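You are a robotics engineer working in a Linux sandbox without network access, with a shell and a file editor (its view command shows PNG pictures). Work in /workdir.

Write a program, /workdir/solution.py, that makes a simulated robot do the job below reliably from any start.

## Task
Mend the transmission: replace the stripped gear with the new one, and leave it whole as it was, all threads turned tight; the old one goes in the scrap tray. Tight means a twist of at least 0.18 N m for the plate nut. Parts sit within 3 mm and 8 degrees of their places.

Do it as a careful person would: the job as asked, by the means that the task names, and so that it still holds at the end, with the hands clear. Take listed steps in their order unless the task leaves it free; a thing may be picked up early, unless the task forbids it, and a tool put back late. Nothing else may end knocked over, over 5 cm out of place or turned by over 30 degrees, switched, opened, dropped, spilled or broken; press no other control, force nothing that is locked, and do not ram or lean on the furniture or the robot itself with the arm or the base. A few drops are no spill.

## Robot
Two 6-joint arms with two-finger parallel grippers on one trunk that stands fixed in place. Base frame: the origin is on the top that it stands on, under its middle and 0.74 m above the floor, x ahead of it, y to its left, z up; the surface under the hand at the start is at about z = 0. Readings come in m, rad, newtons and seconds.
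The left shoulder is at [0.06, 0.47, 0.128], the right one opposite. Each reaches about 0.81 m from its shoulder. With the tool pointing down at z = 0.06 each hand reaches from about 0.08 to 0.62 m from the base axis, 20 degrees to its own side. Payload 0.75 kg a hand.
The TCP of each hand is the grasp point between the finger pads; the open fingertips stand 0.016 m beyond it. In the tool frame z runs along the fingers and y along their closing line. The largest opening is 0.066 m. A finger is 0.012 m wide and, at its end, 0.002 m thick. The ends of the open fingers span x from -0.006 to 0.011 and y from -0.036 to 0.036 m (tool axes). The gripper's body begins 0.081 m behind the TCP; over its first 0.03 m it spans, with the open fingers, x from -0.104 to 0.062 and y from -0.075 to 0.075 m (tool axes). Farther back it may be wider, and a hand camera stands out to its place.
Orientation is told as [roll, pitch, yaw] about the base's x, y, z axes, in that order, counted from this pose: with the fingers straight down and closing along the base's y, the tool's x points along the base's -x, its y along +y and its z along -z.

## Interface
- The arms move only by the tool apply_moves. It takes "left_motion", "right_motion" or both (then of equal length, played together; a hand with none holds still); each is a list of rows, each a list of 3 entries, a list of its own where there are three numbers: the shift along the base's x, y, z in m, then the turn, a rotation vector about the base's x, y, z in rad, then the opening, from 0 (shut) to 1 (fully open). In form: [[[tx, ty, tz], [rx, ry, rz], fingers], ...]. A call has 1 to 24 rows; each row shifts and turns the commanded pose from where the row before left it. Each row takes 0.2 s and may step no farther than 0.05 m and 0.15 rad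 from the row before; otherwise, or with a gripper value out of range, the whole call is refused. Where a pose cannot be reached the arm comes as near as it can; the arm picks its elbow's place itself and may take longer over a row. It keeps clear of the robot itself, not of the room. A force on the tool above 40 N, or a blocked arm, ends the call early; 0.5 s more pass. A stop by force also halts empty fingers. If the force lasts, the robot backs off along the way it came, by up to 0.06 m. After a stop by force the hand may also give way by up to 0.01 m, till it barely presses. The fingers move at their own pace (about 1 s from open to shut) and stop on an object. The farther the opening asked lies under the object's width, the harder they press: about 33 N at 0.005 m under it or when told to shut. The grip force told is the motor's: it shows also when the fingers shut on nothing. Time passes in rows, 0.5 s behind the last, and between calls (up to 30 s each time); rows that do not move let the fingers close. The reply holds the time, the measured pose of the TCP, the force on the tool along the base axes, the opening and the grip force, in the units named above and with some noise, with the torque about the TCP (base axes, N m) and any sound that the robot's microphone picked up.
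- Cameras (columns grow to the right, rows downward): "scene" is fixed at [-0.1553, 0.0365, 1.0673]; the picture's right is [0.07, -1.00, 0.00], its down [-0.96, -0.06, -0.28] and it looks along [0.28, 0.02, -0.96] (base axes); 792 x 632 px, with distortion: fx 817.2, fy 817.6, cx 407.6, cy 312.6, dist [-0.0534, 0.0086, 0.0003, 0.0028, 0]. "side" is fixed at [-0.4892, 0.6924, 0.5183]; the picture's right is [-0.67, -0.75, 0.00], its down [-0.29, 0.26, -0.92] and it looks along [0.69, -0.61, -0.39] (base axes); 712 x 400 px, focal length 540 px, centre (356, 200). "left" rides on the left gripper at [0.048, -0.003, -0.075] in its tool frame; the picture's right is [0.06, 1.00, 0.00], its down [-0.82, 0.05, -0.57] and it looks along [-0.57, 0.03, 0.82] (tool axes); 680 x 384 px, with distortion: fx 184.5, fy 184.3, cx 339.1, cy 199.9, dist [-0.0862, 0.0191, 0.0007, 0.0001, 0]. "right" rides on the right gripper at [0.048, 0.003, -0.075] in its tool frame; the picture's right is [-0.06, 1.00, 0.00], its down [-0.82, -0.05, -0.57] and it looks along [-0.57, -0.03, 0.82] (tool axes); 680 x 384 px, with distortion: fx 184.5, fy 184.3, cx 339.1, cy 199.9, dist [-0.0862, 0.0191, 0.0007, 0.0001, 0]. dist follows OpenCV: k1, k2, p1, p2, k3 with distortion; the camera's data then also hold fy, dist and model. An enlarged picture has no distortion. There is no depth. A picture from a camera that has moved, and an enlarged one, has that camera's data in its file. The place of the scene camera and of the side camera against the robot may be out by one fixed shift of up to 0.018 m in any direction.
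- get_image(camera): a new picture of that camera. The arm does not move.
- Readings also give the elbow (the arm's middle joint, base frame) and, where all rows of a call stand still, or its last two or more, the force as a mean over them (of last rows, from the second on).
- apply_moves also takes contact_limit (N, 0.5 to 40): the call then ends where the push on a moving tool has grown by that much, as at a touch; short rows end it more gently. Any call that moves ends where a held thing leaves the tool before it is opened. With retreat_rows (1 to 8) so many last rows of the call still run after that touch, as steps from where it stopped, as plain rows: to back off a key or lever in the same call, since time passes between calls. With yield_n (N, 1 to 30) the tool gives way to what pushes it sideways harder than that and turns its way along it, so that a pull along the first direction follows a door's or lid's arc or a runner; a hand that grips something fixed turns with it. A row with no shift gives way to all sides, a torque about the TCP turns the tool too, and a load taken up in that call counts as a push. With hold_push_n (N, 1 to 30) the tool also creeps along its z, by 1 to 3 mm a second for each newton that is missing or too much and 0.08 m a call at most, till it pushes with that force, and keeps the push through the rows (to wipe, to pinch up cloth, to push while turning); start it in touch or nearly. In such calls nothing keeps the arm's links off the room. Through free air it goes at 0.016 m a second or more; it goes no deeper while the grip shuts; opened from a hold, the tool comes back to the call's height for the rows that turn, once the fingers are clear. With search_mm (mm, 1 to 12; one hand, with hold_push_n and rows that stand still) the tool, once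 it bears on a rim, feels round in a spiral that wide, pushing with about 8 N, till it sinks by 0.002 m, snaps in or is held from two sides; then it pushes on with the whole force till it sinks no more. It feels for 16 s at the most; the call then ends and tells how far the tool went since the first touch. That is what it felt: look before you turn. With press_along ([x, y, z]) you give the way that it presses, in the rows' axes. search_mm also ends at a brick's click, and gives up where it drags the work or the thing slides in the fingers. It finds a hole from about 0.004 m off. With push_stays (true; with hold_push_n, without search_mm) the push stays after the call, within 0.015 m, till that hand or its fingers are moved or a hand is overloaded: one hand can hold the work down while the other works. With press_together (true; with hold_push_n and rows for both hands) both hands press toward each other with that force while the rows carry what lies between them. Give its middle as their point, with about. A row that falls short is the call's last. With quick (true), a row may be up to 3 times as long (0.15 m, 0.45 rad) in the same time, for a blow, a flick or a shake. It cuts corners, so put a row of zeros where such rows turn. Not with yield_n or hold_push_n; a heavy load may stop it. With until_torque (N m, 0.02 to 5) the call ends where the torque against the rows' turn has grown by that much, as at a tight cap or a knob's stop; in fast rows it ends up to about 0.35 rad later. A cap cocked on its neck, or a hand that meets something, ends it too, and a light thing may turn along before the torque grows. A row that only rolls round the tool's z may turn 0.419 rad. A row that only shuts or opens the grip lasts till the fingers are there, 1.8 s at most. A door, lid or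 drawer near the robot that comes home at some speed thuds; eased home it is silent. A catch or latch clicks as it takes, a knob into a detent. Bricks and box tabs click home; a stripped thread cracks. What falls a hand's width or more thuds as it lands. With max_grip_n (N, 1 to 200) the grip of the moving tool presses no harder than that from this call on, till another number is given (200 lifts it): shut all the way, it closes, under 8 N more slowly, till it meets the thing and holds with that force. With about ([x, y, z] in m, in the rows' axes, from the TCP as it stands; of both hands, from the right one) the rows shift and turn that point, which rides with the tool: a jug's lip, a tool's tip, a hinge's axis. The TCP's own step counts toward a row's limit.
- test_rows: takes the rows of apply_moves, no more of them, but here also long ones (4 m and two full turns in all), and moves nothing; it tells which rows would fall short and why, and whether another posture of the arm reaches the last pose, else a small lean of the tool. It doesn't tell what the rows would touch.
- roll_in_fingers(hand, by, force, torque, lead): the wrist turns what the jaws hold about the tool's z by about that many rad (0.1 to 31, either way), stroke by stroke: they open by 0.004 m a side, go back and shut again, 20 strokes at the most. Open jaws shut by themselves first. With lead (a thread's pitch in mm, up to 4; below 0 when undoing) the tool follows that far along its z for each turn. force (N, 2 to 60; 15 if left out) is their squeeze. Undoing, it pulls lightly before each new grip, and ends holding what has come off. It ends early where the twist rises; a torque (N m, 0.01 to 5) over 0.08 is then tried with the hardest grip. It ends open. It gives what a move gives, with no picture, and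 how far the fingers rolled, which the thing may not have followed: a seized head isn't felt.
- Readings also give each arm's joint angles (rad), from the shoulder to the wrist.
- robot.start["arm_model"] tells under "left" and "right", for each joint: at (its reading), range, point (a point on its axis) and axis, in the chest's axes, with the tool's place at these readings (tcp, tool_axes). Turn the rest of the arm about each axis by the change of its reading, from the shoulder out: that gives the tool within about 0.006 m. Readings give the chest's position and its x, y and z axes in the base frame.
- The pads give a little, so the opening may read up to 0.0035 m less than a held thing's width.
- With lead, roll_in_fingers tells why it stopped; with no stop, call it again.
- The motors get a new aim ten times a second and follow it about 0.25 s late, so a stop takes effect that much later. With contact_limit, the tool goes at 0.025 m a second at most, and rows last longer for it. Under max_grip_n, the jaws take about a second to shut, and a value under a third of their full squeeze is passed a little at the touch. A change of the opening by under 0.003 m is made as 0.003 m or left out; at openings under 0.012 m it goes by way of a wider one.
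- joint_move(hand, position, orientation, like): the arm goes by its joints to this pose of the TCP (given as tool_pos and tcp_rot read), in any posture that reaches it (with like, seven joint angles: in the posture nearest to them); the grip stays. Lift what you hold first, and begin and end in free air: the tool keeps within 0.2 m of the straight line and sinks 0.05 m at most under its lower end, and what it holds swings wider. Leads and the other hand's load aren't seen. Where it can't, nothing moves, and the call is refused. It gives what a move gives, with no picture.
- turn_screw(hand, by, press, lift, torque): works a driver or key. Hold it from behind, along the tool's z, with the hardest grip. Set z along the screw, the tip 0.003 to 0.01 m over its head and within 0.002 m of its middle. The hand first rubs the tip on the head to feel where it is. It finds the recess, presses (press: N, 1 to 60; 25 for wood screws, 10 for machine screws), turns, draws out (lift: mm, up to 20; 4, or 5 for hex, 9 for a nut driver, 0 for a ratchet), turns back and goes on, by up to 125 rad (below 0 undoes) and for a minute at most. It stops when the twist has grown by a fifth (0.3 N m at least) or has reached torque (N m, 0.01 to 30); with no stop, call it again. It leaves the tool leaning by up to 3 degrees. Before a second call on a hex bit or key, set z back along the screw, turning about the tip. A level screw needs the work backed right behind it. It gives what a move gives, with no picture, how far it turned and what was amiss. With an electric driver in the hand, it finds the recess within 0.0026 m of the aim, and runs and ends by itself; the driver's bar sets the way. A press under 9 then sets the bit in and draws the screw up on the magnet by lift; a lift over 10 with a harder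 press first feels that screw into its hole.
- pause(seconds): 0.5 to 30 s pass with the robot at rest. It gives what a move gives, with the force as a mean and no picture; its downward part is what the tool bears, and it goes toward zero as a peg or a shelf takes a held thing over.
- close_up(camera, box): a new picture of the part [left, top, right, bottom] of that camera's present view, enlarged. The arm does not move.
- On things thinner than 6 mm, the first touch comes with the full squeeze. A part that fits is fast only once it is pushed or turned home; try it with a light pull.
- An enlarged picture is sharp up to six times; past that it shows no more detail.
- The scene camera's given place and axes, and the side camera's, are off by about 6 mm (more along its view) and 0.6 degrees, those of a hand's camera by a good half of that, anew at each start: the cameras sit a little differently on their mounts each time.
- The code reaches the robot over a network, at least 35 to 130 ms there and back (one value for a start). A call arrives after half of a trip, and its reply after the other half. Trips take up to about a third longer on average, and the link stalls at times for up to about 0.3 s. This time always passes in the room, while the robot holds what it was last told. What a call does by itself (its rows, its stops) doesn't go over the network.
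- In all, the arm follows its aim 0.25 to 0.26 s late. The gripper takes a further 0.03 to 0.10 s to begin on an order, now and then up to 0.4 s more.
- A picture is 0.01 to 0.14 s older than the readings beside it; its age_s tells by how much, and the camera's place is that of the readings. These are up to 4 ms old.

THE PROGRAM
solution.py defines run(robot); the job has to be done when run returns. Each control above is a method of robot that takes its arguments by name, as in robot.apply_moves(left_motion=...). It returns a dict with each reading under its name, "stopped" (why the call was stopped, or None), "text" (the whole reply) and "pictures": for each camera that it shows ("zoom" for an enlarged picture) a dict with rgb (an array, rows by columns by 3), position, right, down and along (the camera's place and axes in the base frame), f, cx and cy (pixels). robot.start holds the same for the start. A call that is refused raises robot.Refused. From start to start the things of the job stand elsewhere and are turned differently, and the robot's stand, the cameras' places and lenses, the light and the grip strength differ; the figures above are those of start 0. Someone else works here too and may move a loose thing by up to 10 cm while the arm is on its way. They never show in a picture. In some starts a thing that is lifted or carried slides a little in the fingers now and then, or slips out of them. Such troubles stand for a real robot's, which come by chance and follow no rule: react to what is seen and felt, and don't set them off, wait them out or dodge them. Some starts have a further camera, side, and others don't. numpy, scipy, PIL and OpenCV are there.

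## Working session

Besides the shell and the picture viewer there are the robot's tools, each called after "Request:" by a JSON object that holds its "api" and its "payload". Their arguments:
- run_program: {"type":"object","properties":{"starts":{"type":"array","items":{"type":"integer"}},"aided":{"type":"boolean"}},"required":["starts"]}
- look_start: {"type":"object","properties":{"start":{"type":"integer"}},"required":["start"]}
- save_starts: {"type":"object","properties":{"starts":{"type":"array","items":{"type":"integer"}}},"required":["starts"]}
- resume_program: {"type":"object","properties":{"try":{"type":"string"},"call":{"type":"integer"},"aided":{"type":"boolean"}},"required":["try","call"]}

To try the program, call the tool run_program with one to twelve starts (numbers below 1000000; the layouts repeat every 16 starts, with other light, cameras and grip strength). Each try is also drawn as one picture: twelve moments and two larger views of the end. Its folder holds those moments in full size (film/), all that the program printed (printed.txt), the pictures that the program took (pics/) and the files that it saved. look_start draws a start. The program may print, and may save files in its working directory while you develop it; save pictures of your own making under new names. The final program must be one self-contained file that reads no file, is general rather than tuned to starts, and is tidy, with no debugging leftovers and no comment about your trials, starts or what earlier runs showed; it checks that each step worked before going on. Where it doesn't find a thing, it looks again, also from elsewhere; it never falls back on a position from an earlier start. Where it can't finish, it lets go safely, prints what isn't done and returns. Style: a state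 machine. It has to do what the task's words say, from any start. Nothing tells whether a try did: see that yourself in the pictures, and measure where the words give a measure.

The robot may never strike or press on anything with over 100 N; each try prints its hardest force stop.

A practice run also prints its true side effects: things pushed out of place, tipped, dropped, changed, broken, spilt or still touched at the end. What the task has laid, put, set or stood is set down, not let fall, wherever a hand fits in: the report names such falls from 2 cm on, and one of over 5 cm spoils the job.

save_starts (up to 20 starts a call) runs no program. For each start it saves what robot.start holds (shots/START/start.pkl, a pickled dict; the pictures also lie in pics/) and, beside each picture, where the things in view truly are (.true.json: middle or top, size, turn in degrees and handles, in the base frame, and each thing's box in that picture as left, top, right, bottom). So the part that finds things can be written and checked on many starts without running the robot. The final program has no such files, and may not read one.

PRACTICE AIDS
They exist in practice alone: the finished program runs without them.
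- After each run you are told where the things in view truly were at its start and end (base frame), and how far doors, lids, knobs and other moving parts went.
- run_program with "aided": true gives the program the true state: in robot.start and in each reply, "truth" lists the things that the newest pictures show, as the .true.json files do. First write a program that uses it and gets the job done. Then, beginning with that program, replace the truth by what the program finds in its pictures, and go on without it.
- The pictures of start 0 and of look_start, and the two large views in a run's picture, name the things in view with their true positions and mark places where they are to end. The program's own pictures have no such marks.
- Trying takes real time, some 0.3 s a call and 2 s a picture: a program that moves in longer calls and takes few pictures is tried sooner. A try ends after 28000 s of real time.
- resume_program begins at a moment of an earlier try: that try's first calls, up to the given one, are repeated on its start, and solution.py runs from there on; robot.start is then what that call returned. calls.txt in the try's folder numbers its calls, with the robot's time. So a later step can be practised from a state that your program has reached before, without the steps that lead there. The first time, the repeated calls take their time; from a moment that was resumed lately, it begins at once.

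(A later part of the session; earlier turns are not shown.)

View /tmp/s.png

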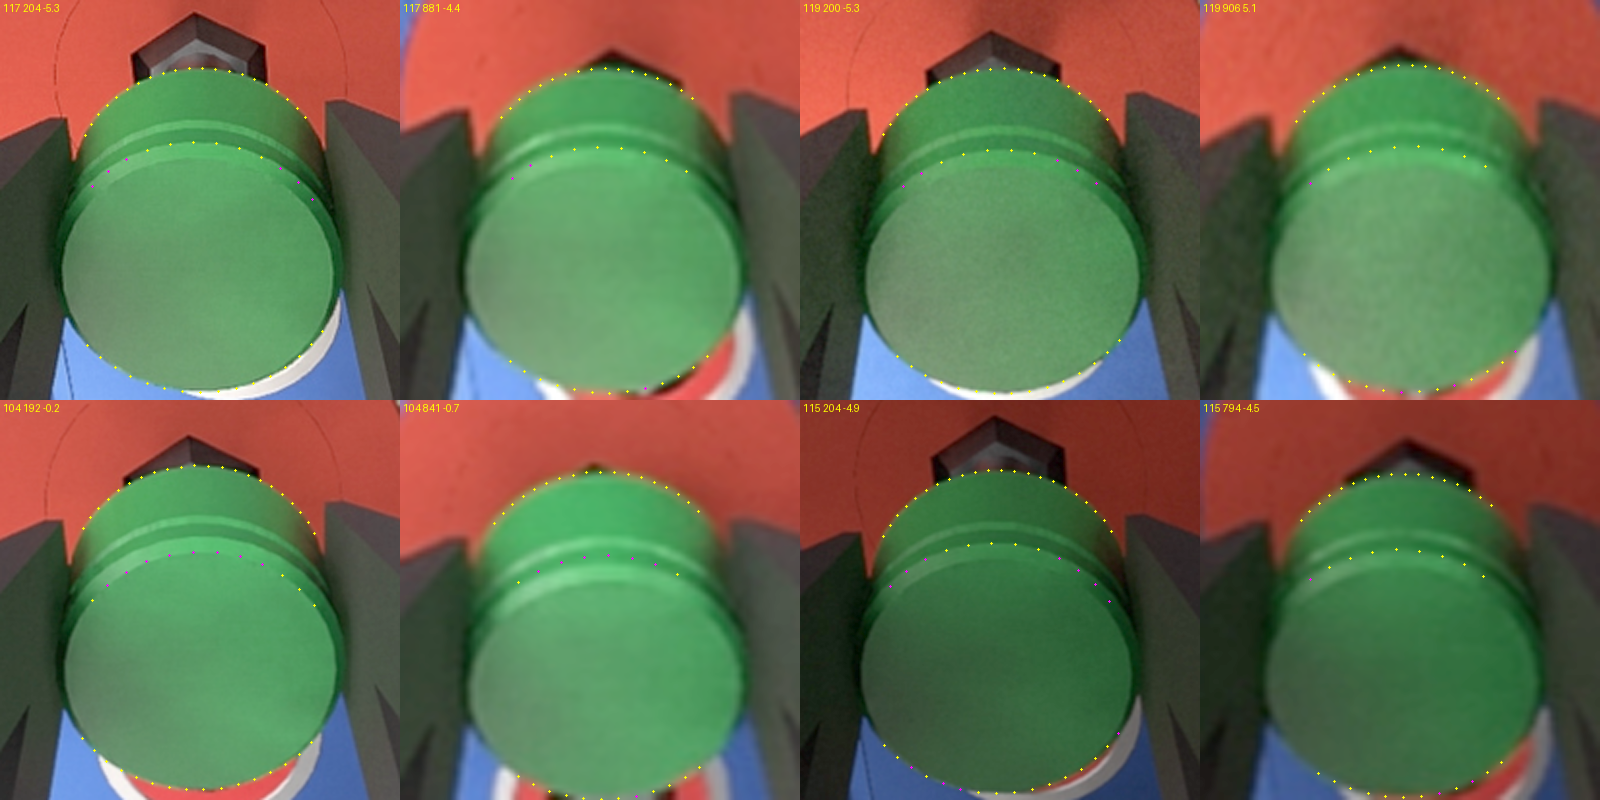

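```bash
cd /workdir && ls src && wc -l src/*.py && cat src/f_job.py
```

```text
a_vision.py
b_arm.py
c_models.py
d_hand.py
dev.py
e_bench.py
ed.py
exp2.py
exp3.py
exp4.py
exp5.py
exp6.py
exp7.py
exp_base.py
f_job.py
fit1.py
fit2.py
fit3.py
fit4.py
fit5.py
fit6.py
fit7.py
kin0.py
kin1.py
kin2.py
lg.sh
look.py
off.py
off2.py
old
plot.py
replay.py
run.py
run12.py
run5a.py
run5b.py
run6a.py
sheet.py
show.py
spots.py
stats.py
vis0.py
   350 src/a_vision.py
   298 src/b_arm.py
   207 src/c_models.py
   166 src/d_hand.py
   123 src/dev.py
   115 src/e_bench.py
     5 src/ed.py
   104 src/exp2.py
    50 src/exp3.py
    70 src/exp4.py
    89 src/exp5.py
    47 src/exp6.py
    25 src/exp7.py
    36 src/exp_base.py
   534 src/f_job.py
    25 src/fit1.py
    58 src/fit2.py
    52 src/fit3.py
    70 src/fit4.py
    50 src/fit5.py
    41 src/fit6.py
    20 src/fit7.py
    33 src/kin0.py
    35 src/kin1.py
    16 src/kin2.py
    14 src/look.py
    93 src/off.py
     4 src/off2.py
    23 src/plot.py
    30 src/replay.py
     1 src/run.py
    15 src/run12.py
    11 src/run5a.py
    17 src/run5b.py
    25 src/run6a.py
    17 src/sheet.py
    20 src/show.py
    12 src/spots.py
    22 src/stats.py
    89 src/vis0.py
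  3012 total


# --------------------------------------------------------------------------- the job

DISMANTLING = ("left nut", "right nut", "keeper", "pulley", "plate", "spacer", "output gear", "pinion")
ASSEMBLY = ("new gear", "pinion", "output gear", "spacer", "plate", "left nut", "right nut", "pulley", "keeper")
CARRY = 0.19             # the height of the grasp point at which fingers and load clear the transmission
PITCH, THREAD = 0.001, 0.0064
TIGHT = 0.35             # N m as read: the twist that is asked for, the wrist's friction and a margin
PATIENCE = 14            # troubles before the job is given up
DITHER = [(0, 0, 0), (0, 0, 0), (1, 0, 0), (-1, 0, 0), (0, 1, 0), (0, -1, 0), (0, 0, 4), (0, 0, -4)]


class Job:
    """The state machine. Each state is a method that returns the next one."""

    def __init__(self, robot):
        self.robot = robot
        self.hands = {side: Hand(robot, side) for side in ("left", "right")}
        self.bench = Bench(self.hands.values())
        self.hand, self.part, self.troubles = self.hands["left"], None, 0
        self.stage, self.failed, self.mending = None, None, False

    def run(self, state):
        while state:
            if state in (self.wake, self.find_rig, self.calibrate, self.take_stock, self.choose):
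                self.stage = state = state if self.troubles <= PATIENCE else self.give_up
            try:
                state = state()
            except (Trouble, self.robot.Refused) as trouble:
                print(f"{state.__name__}: {trouble}")
                self.troubles, self.failed = self.troubles + 1, state
                state = self.recover if self.troubles <= PATIENCE + 4 else self.give_up

    # ----- getting about

    def aloft(self, xy, facing):
        """The pose at carrying height; where the arm would be stretched, it leans outward or is turned."""
        hand = self.hand
        away = np.r_[xy[:2] - hand.points[0, :2], 0]
        for turn, lean in product((0, 0.2, 0.5, 1), np.arange(0, 11, 2) * DEG):
            pose = tool([*xy[:2], CARRY], facing + turn * wrap(hand.facing - facing))
            pose[:3, :3] = rot(lean * np.cross(away, EZ) / np.linalg.norm(away)) @ pose[:3, :3]
            if hand.reaches(pose):
                break
        return pose

    def rise(self):
        pose = self.hand.pose
        if pose[2, 3] < CARRY - 0.012:
            self.hand.move(self.aloft(pose[:3, 3], heading(pose)), 0.02)
        if self.hand.adrift:
            self.hand.resync()

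    def travel(self, goal):
        """Goes to the carrying height over a pose, by a way that keeps off the trunk."""
        hand, there = self.hand, goal[:3, 3]
        self.rise()
        hub = np.array([0.14, hand.outward * 0.22])
        if np.hypot(*(there - hand.pose[:3, 3])[:2]) > 0.06 and np.hypot(*(hand.pose[:2, 3] - hub)) > 0.03:
            hand.move(self.aloft(hub, hand.facing))
        hand.move(goal if there[2] > CARRY else self.aloft(there, heading(goal)))

    def stand_by(self):
        self.travel(tool([0.12, self.hand.outward * 0.3, 0.24], self.hand.facing))

    def use(self, side):
        if self.hand.side != side:
            self.stand_by()
            self.hand = self.hands[side]

    # ----- looking

    def look(self):
        """Corrects the arm's pose and the grasp by a picture; tells whether it shows the rig, and the load."""
        hand, bench = self.hand, self.bench
        corners = np.vstack([oblong(-0.04, 0.04, -0.105, 0.105, 0.066), oblong(-0.022, 0.022, -0.1, 0.1, 0.13)])
        view = hand.picture(apply(bench.rig.pose, corners), 12)
        sees_load = bool(hand.part) and hand.sight_held(view)
        sees_rig = hand.sight_fixed(hand.mask_load(view), rig_model(bench.fitted), bench.rig.pose) is not None
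        return sees_rig, sees_load

    def foot_on_rig(self, part):
        """How high the part's foot is on its shaft or stud; None if it is not there."""
        hand, bench = self.hand, self.bench
        others = [other for other in bench.fitted if other is not part]
        view = hand.picture(apply(bench.seat(part), part.hull(0.012)))
        best = None
        for foot in np.arange(part.foot, part.clear + 0.001, 0.004):
            def outside(eye):
                edges = part.edges(eye)
                on_rig = inv(bench.rig.pose) @ seat
                edges = moved(on_rig, edges[np.hypot(*edges[:, :2].T) > 0.009])
                return moved(inv(on_rig), unhidden_on_rig(edges, apply(on_rig, eye), others))
            seat = bench.seat(part, foot)
            seat = upright(seat[:3, 3], yaw_of(polish(view, outside, seat, 0.002, 15 * DEG * bool(part.swing))))
            fit = Fit(view, outside, inv(view.pose) @ seat, spread([0.7, 0.7, 3], [0.4, 0.4, 2.5]),
                      reaches=(9, 6, 4, 3, 2, 2))
            if fit.share > 0.6 and fit.count > 15 and (best is None or fit.merit > best.merit):
                best = fit
                if fit.share > 0.75:
                    break
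        return best and (view.pose @ best.pose)[2, 3]

    def search(self, thing):
        """Looks for a thing all over this hand's side of the bench; tells whether it is there."""
        hand, bench = self.hand, self.bench
        known = [part.pose[:3, 3] for part in bench.parts.values() if part.place in ("table", "tray")]
        centres = [np.array([x, hand.outward * y, 0]) for x, y in ((0.08, 0.25), (0.15, 0.1), (0.2, 0.25), (0.22, 0))]
        if thing.pose is not None and hand.reaches(tool(thing.pose[:3, 3] + 0.23 * EZ, hand.facing)):
            centres.insert(0, thing.pose[:3, 3])
        for centre in centres:
            self.travel(tool(centre + 0.23 * EZ, hand.facing))
            view = hand.bench_picture(centre + oblong(-0.2, 0.2, -0.13, 0.13, 0))
            bench.note_bare(view)
            turns = thing.turns(0 if thing.pose is None else yaw_of(thing.pose))
            guesses = sweep(view, thing.face, centre, 0.17, max(0.001, thing.half[0] / 20), turns, 8)
            guesses = [pose for pose in guesses if all(np.linalg.norm(pose[:3, 3] - p) > 0.015 for p in known)]
            for guess in guesses[:4]:
                if view.shows(view.pixel(guess[:3, 3])):
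                    found = hand.sight_lying(thing, guess, 0.008)
                    if found is not None:
                        thing.pose = found
                        return True
        return False

    # ----- states: the survey

    def wake(self):
        for hand in self.hands.values():
            hand.resync()
            hand.move(tool([0.12, hand.outward * 0.3, 0.26], hand.facing))
            hand.calibrated = hand.calibrate_camera()
        return self.find_rig

    def find_rig(self):
        self.use("left")
        hand, rig = self.hand, self.bench.rig
        for x, y in ((0.15, 0.1), (0.2, 0.2), (0.22, 0.0)):
            hand.move(tool([x, y, 0.25], hand.facing))
            view = hand.picture(oblong(x - 0.2, x + 0.2, y - 0.15, y + 0.1, PLATE_TOP))
            for guess in sweep(view, rig.face, np.array([x, y, 0]), 0.13, 0.002, rig.turns(0), 3):
                fit = search_fit(view, rig.edges, inv(view.pose) @ guess, spread([3, 3, 3], [4, 4, 8]), 0.72, 6)
                found = hand.sight_fixed(view, rig.edges, guess, spread([0, 0, 10], [50, 50, 0]), 0, guess=fit.pose)
                if found is not None:
                    rig.pose = upright([*found[:2, 3], 0], yaw_of(found))
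                    return self.calibrate
        raise Trouble("the transmission is not to be seen")

    def calibrate(self):
        """Each arm looks at the transmission from several sides to learn its own errors."""
        rig = self.bench.rig
        for side, hand in self.hands.items():
            self.use(side)
            seen = 0
            for x, y, z, turn in ((0, 0.09, 0.23, 0), (0.025, 0.07, 0.21, 60), (0, 0.08, 0.2, -25), (0, 0.04, 0.19, 0)):
                hand.move(tool(apply(rig.pose, [x, hand.outward * y, z]), hand.facing + hand.outward * turn * DEG))
                hand.calibrated = hand.calibrated or hand.calibrate_camera()
                seen += self.look()[0]
            if seen < 3:
                raise Trouble(f"the {side} camera does not make out the transmission")
            if side == "left":
                anchor = inv(upright([*hand.base[:2, 3], 0], yaw_of(hand.base)))
                rig.pose, hand.base = anchor @ rig.pose, anchor @ hand.base
            hand.blind = apply(rig.pose, oblong(-0.037, 0.037, -0.105, 0.105, 0.064))
        return self.take_stock

    def take_stock(self):
        """Finds the tray and the new gear, and a place for each part that has to come off."""
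        bench = self.bench
        old, new = bench.parts["old gear"], bench.parts["new gear"]
        for thing, part, sides in ((bench.tray, old, ("right", "left")), (new, new, ("left", "right"))):
            for side in sides:
                self.use(side)
                if self.search(thing):
                    part.side, part.heading = side, (-90 if side == "left" else -60) * DEG
                    break
            else:
                raise Trouble(f"the {thing.name} is not to be seen")
        new.place = "table"
        for part in sorted(bench.fitted, key=lambda part: -part.radius - part.half[1]):
            if part is not old:
                part.spot = bench.spot_on_table(self.hands[part.side], part)
        return self.choose

    # ----- states: what comes next

    def left_to_do(self):
        parts = self.bench.parts
        scrap = [parts["old gear"]] if parts["old gear"].place != "tray" else []
        if self.mending:
            return scrap + [parts[name] for name in ASSEMBLY if not parts[name].home]
        return [parts[name] for name in DISMANTLING if parts[name].place != "table"] + scrap

    def choose(self):
        self.mending = self.mending or not self.left_to_do()
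        if not self.left_to_do():
            return self.inspect
        part = self.part = self.left_to_do()[0]
        self.use(part.side)
        return {"lost": self.find, "table": self.pick_up, "rig": self.grip_on_rig}[part.place]

    def deliver(self):
        if self.part.name == "old gear":
            return self.scrap
        return self.fit if self.mending and self.hand.sits_well else self.park

    def find(self):
        """Looks for a part that is not where it should be: near where it was last, then farther off."""
        part, bench = self.part, self.bench
        self.hand.opening = FULL_OPENING
        if np.hypot(*(part.pose - bench.seat(part))[:2, 3]) < 0.04:
            self.travel(tool(bench.seat(part)[:3, 3], bench.heading(part)))
            self.look()
            if self.foot_on_rig(part):
                part.place, part.home = "rig", False
                return self.choose
        if not self.search(part):
            raise Trouble(f"the {part.name} is not to be seen")
        part.place, part.shunned = "table", ()
        return self.choose

    # ----- states: taking a part

    def shut_on(self, part, pose):
        hand = self.hand
        hand.set_fingers(0)
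        if not hand.grips(part):
            part.place, part.pose = "lost", upright([*pose[:2, 3], 0], yaw_of(pose))
            raise Trouble(f"the fingers read {hand['width']:.4f} m on the {part.name}")
        hand.part, hand.grasp, part.place = part, inv(hand.pose) @ pose, "hand"
        hand.grasp[1, 3] = 0

    def grip_on_rig(self):
        hand, part, bench = self.hand, self.part, self.bench
        facing, seat = bench.heading(part), bench.seat(part)
        hand.opening = wide_enough(part)
        self.travel(tool(seat[:3, 3], facing))
        self.look()
        if not part.home:
            seat = bench.seat(part, self.foot_on_rig(part))
        hand.move(grip_pose(part, seat, facing, 0.014), 0.01)
        self.look()
        hand.move(grip_pose(part, seat, facing, 0.005), 0.004)
        hand.settle(grip_pose(part, seat, facing))
        self.shut_on(part, seat)
        part.home = False
        if part.swing:
            return self.tighten if self.mending and not part.jammed else self.unscrew
        return self.lift_off

    def next_stroke(self, facing, foot):
        """Lets go of the nut, turns the hand back and takes it again."""
        hand, part = self.hand, self.part
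        seat = self.bench.seat(part, foot)
        grip = grip_pose(part, seat, yaw_of(self.bench.rig.pose) + facing)
        self.let_go("rig")
        hand.move(grip)
        hand.settle(grip, 0.001, 0.002, 2 * DEG)
        self.shut_on(part, seat)

    def unscrew(self):
        hand, part = self.hand, self.part
        for _ in range(16):
            stroke = (part.swing[1] + yaw_of(self.bench.rig.pose) - heading(hand.pose)) % (2 * np.pi)
            foot = hand.load[2, 3] + PITCH * stroke / (2 * np.pi)
            if not hand.twist(stroke, -4):
                raise Trouble(f"the {part.name} does not turn")
            if foot > part.foot + 0.7 * THREAD and hand.lifts():
                return self.lift_off
            self.next_stroke(part.swing[0], min(foot, part.foot + THREAD))
        raise Trouble(f"the {part.name} does not come off")

    def lift_off(self):
        """Draws the part straight up until it is clear of its shaft or stud."""
        hand, part = self.hand, self.part
        start, pull = hand.pose, 0
        top = start[2, 3] + part.clear + 0.007 - hand.load[2, 3]
        while hand.pose[2, 3] < top - 0.003:
            before = hand.pose[2, 3]
            hand.move(shifted(start, (min(before + 0.011, top + 0.002) - start[2, 3]) * EZ), 0.004, False, -pull)
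            pull = pull + 4 if hand.pose[2, 3] < before + 0.002 else 0
            if pull > 20:
                raise Trouble(f"the {part.name} is stuck")
        return self.check_grasp

    def pick_up(self):
        hand, part = self.hand, self.part
        hand.opening = wide_enough(part)
        facing = self.bench.grip_heading(hand, part)
        part.shunned += (facing,)
        self.travel(grip_pose(part, part.pose, facing))
        for lean in np.radians([0, 5, 12, 20]):
            if hand.allowed(grip_pose(part, part.pose, facing, -0.005, lean)):
                break

        def goal(above=0.0):
            return grip_pose(part, part.pose, facing, above + 0.005 * lean, lean)
        for above, half in ((0.055, 0.025), (0.02, 0.008)):
            hand.move(goal(above), 0.02)
            was, found = part.pose, hand.sight_lying(part, part.pose, half)
            if found is None:
                part.place = "lost"
                raise Trouble(f"the {part.name} is not where it lay")
            part.pose = found
            if np.linalg.norm((found - was)[:3, 3]) > 0.012:
                part.shunned = ()
                return self.pick_up
            if part.name == "plate":
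                facing = self.bench.grip_heading(hand, part)
        hand.move(goal(0.006), 0.004)
        hand.settle(goal(), 0.001, 0.0012, tries=4)
        if hand.miss(goal())[1] > 0.004:
            raise Trouble(f"something is in the way of the hand at the {part.name}")
        self.shut_on(part, part.pose)
        part.shunned = ()
        hand.move(shifted(hand.pose, 0.025 * EZ), 0.007, free=False)
        return self.check_grasp

    def check_grasp(self):
        if not self.hand.grips(self.part):
            raise Trouble(f"the {self.part.name} slipped out")
        self.hand.sight_held()
        return self.deliver()

    # ----- states: laying a part down

    def let_go(self, place):
        hand, part = self.hand, self.part
        if place == "lost":
            part.pose = upright([*hand.load[:2, 3], 0], yaw_of(hand.load))
        hand.set_fingers(hand["width"] + 0.013)
        hand.part, part.place = None, place

    def set_down(self, pose, facing, place):
        hand, part = self.hand, self.part

        def goal(above):
            return hand.aim(shifted(pose, above * EZ), facing)
        if hand.allowed(goal(-0.008)):
            hand.move(goal(0.035), 0.025)
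            hand.sight_held()
            hand.move(goal(0.011), 0.008)
            hand.settle(goal(0.007), 0.002, 0.002, 1.5 * DEG, 2)
            for above in (0.001, -0.002, -0.005):
                if hand.pushed < TOUCH:
                    hand.move(goal(above), 0.002, free=False)
        if abs(hand.load[2, 3] - pose[2, 3]) > 0.007:
            self.bench.blocked.append(part.prism(pose))
            part.spot = None
            raise Trouble(f"the place for the {part.name} is not free")
        part.pose = upright([*hand.load[:2, 3], pose[2, 3]], yaw_of(hand.load))
        self.let_go(place)
        hand.move(shifted(hand.pose, 0.05 * EZ), 0.012)
        found = hand.sight_lying(part, part.pose, 0.012)
        if found is None:
            part.place = "lost"
            raise Trouble(f"the {part.name} does not lie where it was put")
        part.pose = found

    def park(self):
        hand, part = self.hand, self.part
        part.spot = part.spot or self.bench.spot_on_table(hand, part)
        self.travel(hand.aim(*part.spot))
        self.set_down(*part.spot, "table")
        return self.choose

    def shed(self):
        """Lays down a part that hangs askew in the fingers."""
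        hand, part = self.hand, self.part
        part.spot = part.spot or self.bench.spot_on_table(hand, part)
        self.travel(hand.aim(*part.spot))
        hand.move(shifted(hand.aim(*part.spot), 0.05 * EZ), 0.02)
        hand.lower_until_touch()
        self.let_go("lost")
        return self.choose

    def scrap(self):
        hand, part, bench = self.hand, self.part, self.bench
        pose, facing = bench.spot_in_tray(hand, part)
        self.travel(hand.aim(pose, facing))
        for above in (0.15, 0.07):
            hand.move(hand.aim(shifted(pose, above * EZ), facing), 0.025)
            was, found = bench.tray.pose, hand.sight_lying(bench.tray, bench.tray.pose, 0.02)
            if found is not None:
                bench.tray.pose = found
            elif not self.search(bench.tray):
                raise Trouble("the scrap tray is not to be seen")
            if found is None or np.linalg.norm(between(was, found) * [0, 0, 0.06, 1, 1, 1]) > 0.015:
                return self.scrap
            pose = found @ inv(was) @ pose
        self.set_down(pose, facing, "tray")
        return self.choose

    # ----- states: putting a part on

    def slide_down(self, goal, bottom):
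        """Lowers the held part along its shaft, jiggling it where it catches; tells whether it gets down."""
        hand = self.hand
        for _ in range(14):
            step = max(hand.load[2, 3] - 0.009, bottom - 0.004)
            hand.move(goal(step), 0.003, free=False)
            foot = hand.load[2, 3]
            if foot < bottom + 0.0015 and (hand.pushed > TOUCH or step < bottom - 0.003):
                return True
            if hand.pushed > TOUCH and foot > step + 0.0035:
                hand.jiggle()
                if hand.load[2, 3] > foot - 0.002:
                    return hand.load[2, 3] < bottom + 0.002
        return False

    def fit(self):
        hand, part, bench = self.hand, self.part, self.bench
        facing, bottom = bench.heading(part), part.foot + THREAD * bool(part.swing)
        offset = np.zeros(6)

        def goal(foot):
            return hand.aim(nudge(bench.seat(part, foot), offset), facing, part.keyed)
        part.jammed = False
        self.travel(goal(part.foot))
        if not self.look()[0]:
            # The part hides the transmission, so the arm takes its bearings from beside it.
            hand.move(self.aloft(hand.pose[:3, 3] - 0.045 * bench.rig.pose[:3, 0], heading(hand.pose)))
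            self.look()
            self.travel(goal(part.foot))
        hand.move(goal(part.clear + 0.011), 0.01)
        for x, y, turn in DITHER:
            if not (self.look()[1] and hand.sits_well):
                raise Trouble(f"the {part.name} sits badly in the fingers")
            offset = np.array([0, 0, turn * DEG * 0.007 / max(part.half[1] / 3, 0.007), x * MM, y * MM, 0])
            if part.entry < hand.load[2, 3] - 0.012:
                hand.settle(goal(part.clear + 0.005), 0.0015, 0.003, 1.5 * DEG, 3)
                hand.move(goal(part.entry + 0.007), 0.003)
                self.look()
            hand.settle(goal(part.entry + 0.0035), 0.0005, 0.0015, 0.5 * DEG)
            if self.slide_down(goal, bottom):
                return self.tighten if part.swing else self.press_home
            if part.swing and not hand.lifts():
                return self.tighten
            hand.move(goal(max(hand.load[2, 3], part.entry) + 0.008), 0.004, free=False)
        raise Trouble(f"the {part.name} does not go on")

    def press_home(self):
        """Lets the part go on its seat; the keeper is first pushed until it snaps in, and tried with a pull."""
        if self.part.name == "keeper":
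            self.hand.press(30)
            if self.hand.lifts():
                raise Trouble("the keeper does not hold")
        self.let_go("rig")
        return self.check_seat

    def tighten(self):
        """Runs the nut down stroke by stroke until it bears, then turns it slowly up to its torque."""
        hand, part = self.hand, self.part
        for _ in range(16):
            foot, wrist = hand.load[2, 3], hand.q[5]
            stroke = (heading(hand.pose) - yaw_of(self.bench.rig.pose) - part.swing[0]) % (2 * np.pi)
            bears = not hand.twist(-stroke, 6, 0.3, until_torque=0.1)
            self.next_stroke(part.swing[1], max(foot - PITCH * abs(hand.q[5] - wrist) / (2 * np.pi), part.foot))
            if bears and hand.torque_up(TIGHT):
                self.let_go("rig")
                return self.check_seat
        part.jammed = True
        raise Trouble(f"the {part.name} does not get tight")

    def check_seat(self):
        hand, part = self.hand, self.part
        hand.move(shifted(hand.pose, (part.height + 0.012) * EZ), 0.01)
        self.look()
        foot = self.foot_on_rig(part)
        if not foot:
            part.place, part.pose = "lost", upright([*self.bench.seat(part)[:2, 3], 0])
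            raise Trouble(f"the {part.name} is not on its seat")
        part.jammed = foot > part.foot + 0.002
        if part.jammed:
            raise Trouble(f"the {part.name} stands {1000 * (foot - part.foot):.1f} mm proud")
        part.home = True
        return self.choose

    # ----- states: the end

    def inspect(self):
        """Makes sure that the stripped gear still lies in the tray, and takes the hands away."""
        tray, old = self.bench.tray, self.bench.parts["old gear"]
        self.use(old.side)
        hand = self.hand
        self.travel(tool(old.pose[:3, 3], old.heading))
        found = hand.sight_lying(tray, tray.pose, 0.02)
        if found is None and self.search(tray):
            found = tray.pose
            self.travel(tool(found[:3, 3], old.heading))
        if found is None or hand.sight_lying(old, shifted(found, TRAY_FLOOR * EZ), 0.04) is None:
            old.place = "lost"
            raise Trouble("the stripped gear is not in the scrap tray")
        self.stand_by()
        print("The transmission is mended and the stripped gear lies in the scrap tray.")

    def recover(self):
        """Gets the hand free after a trouble, and lays down what it still holds."""
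        hand, part = self.hand, self.hand.part
        if part:
            if not hand.grips(part):
                hand.set_fingers(0)
            off = (hand.load - self.bench.seat(part))[:3, 3]
            on_shaft = np.hypot(*off[:2]) < 0.006 and hand.load[2, 3] < part.clear + 0.002
            if not hand.holds or (on_shaft and not hand.grips(part)):
                self.let_go("lost")
            elif on_shaft and (off[2] < 0.008 or self.failed in (self.lift_off, self.recover)):
                self.let_go("rig")
        elif hand.holds:
            hand.set_fingers(hand["width"] + 0.01)
        self.rise()
        hand.doubt()
        if not hand.part:
            return self.stage
        return self.shed if not hand.grips(part) else self.scrap if part.name == "old gear" else self.park

    def give_up(self):
        for part in self.left_to_do():
            print(f"Not done: the {part.name} is not {'back on' if self.mending else 'off and put aside'}.")
        if not self.mending:
            print("Not done: the new gear is not in, and the transmission is not put together again.")
        try:
            if self.hand.part:
                self.hand.lower_until_touch()
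                self.let_go("lost")
            self.stand_by()
        except (Trouble, self.robot.Refused) as trouble:
            print(f"The hand is not clear: {trouble}")


def run(robot):
    job = Job(robot)
    job.run(job.wake)
```

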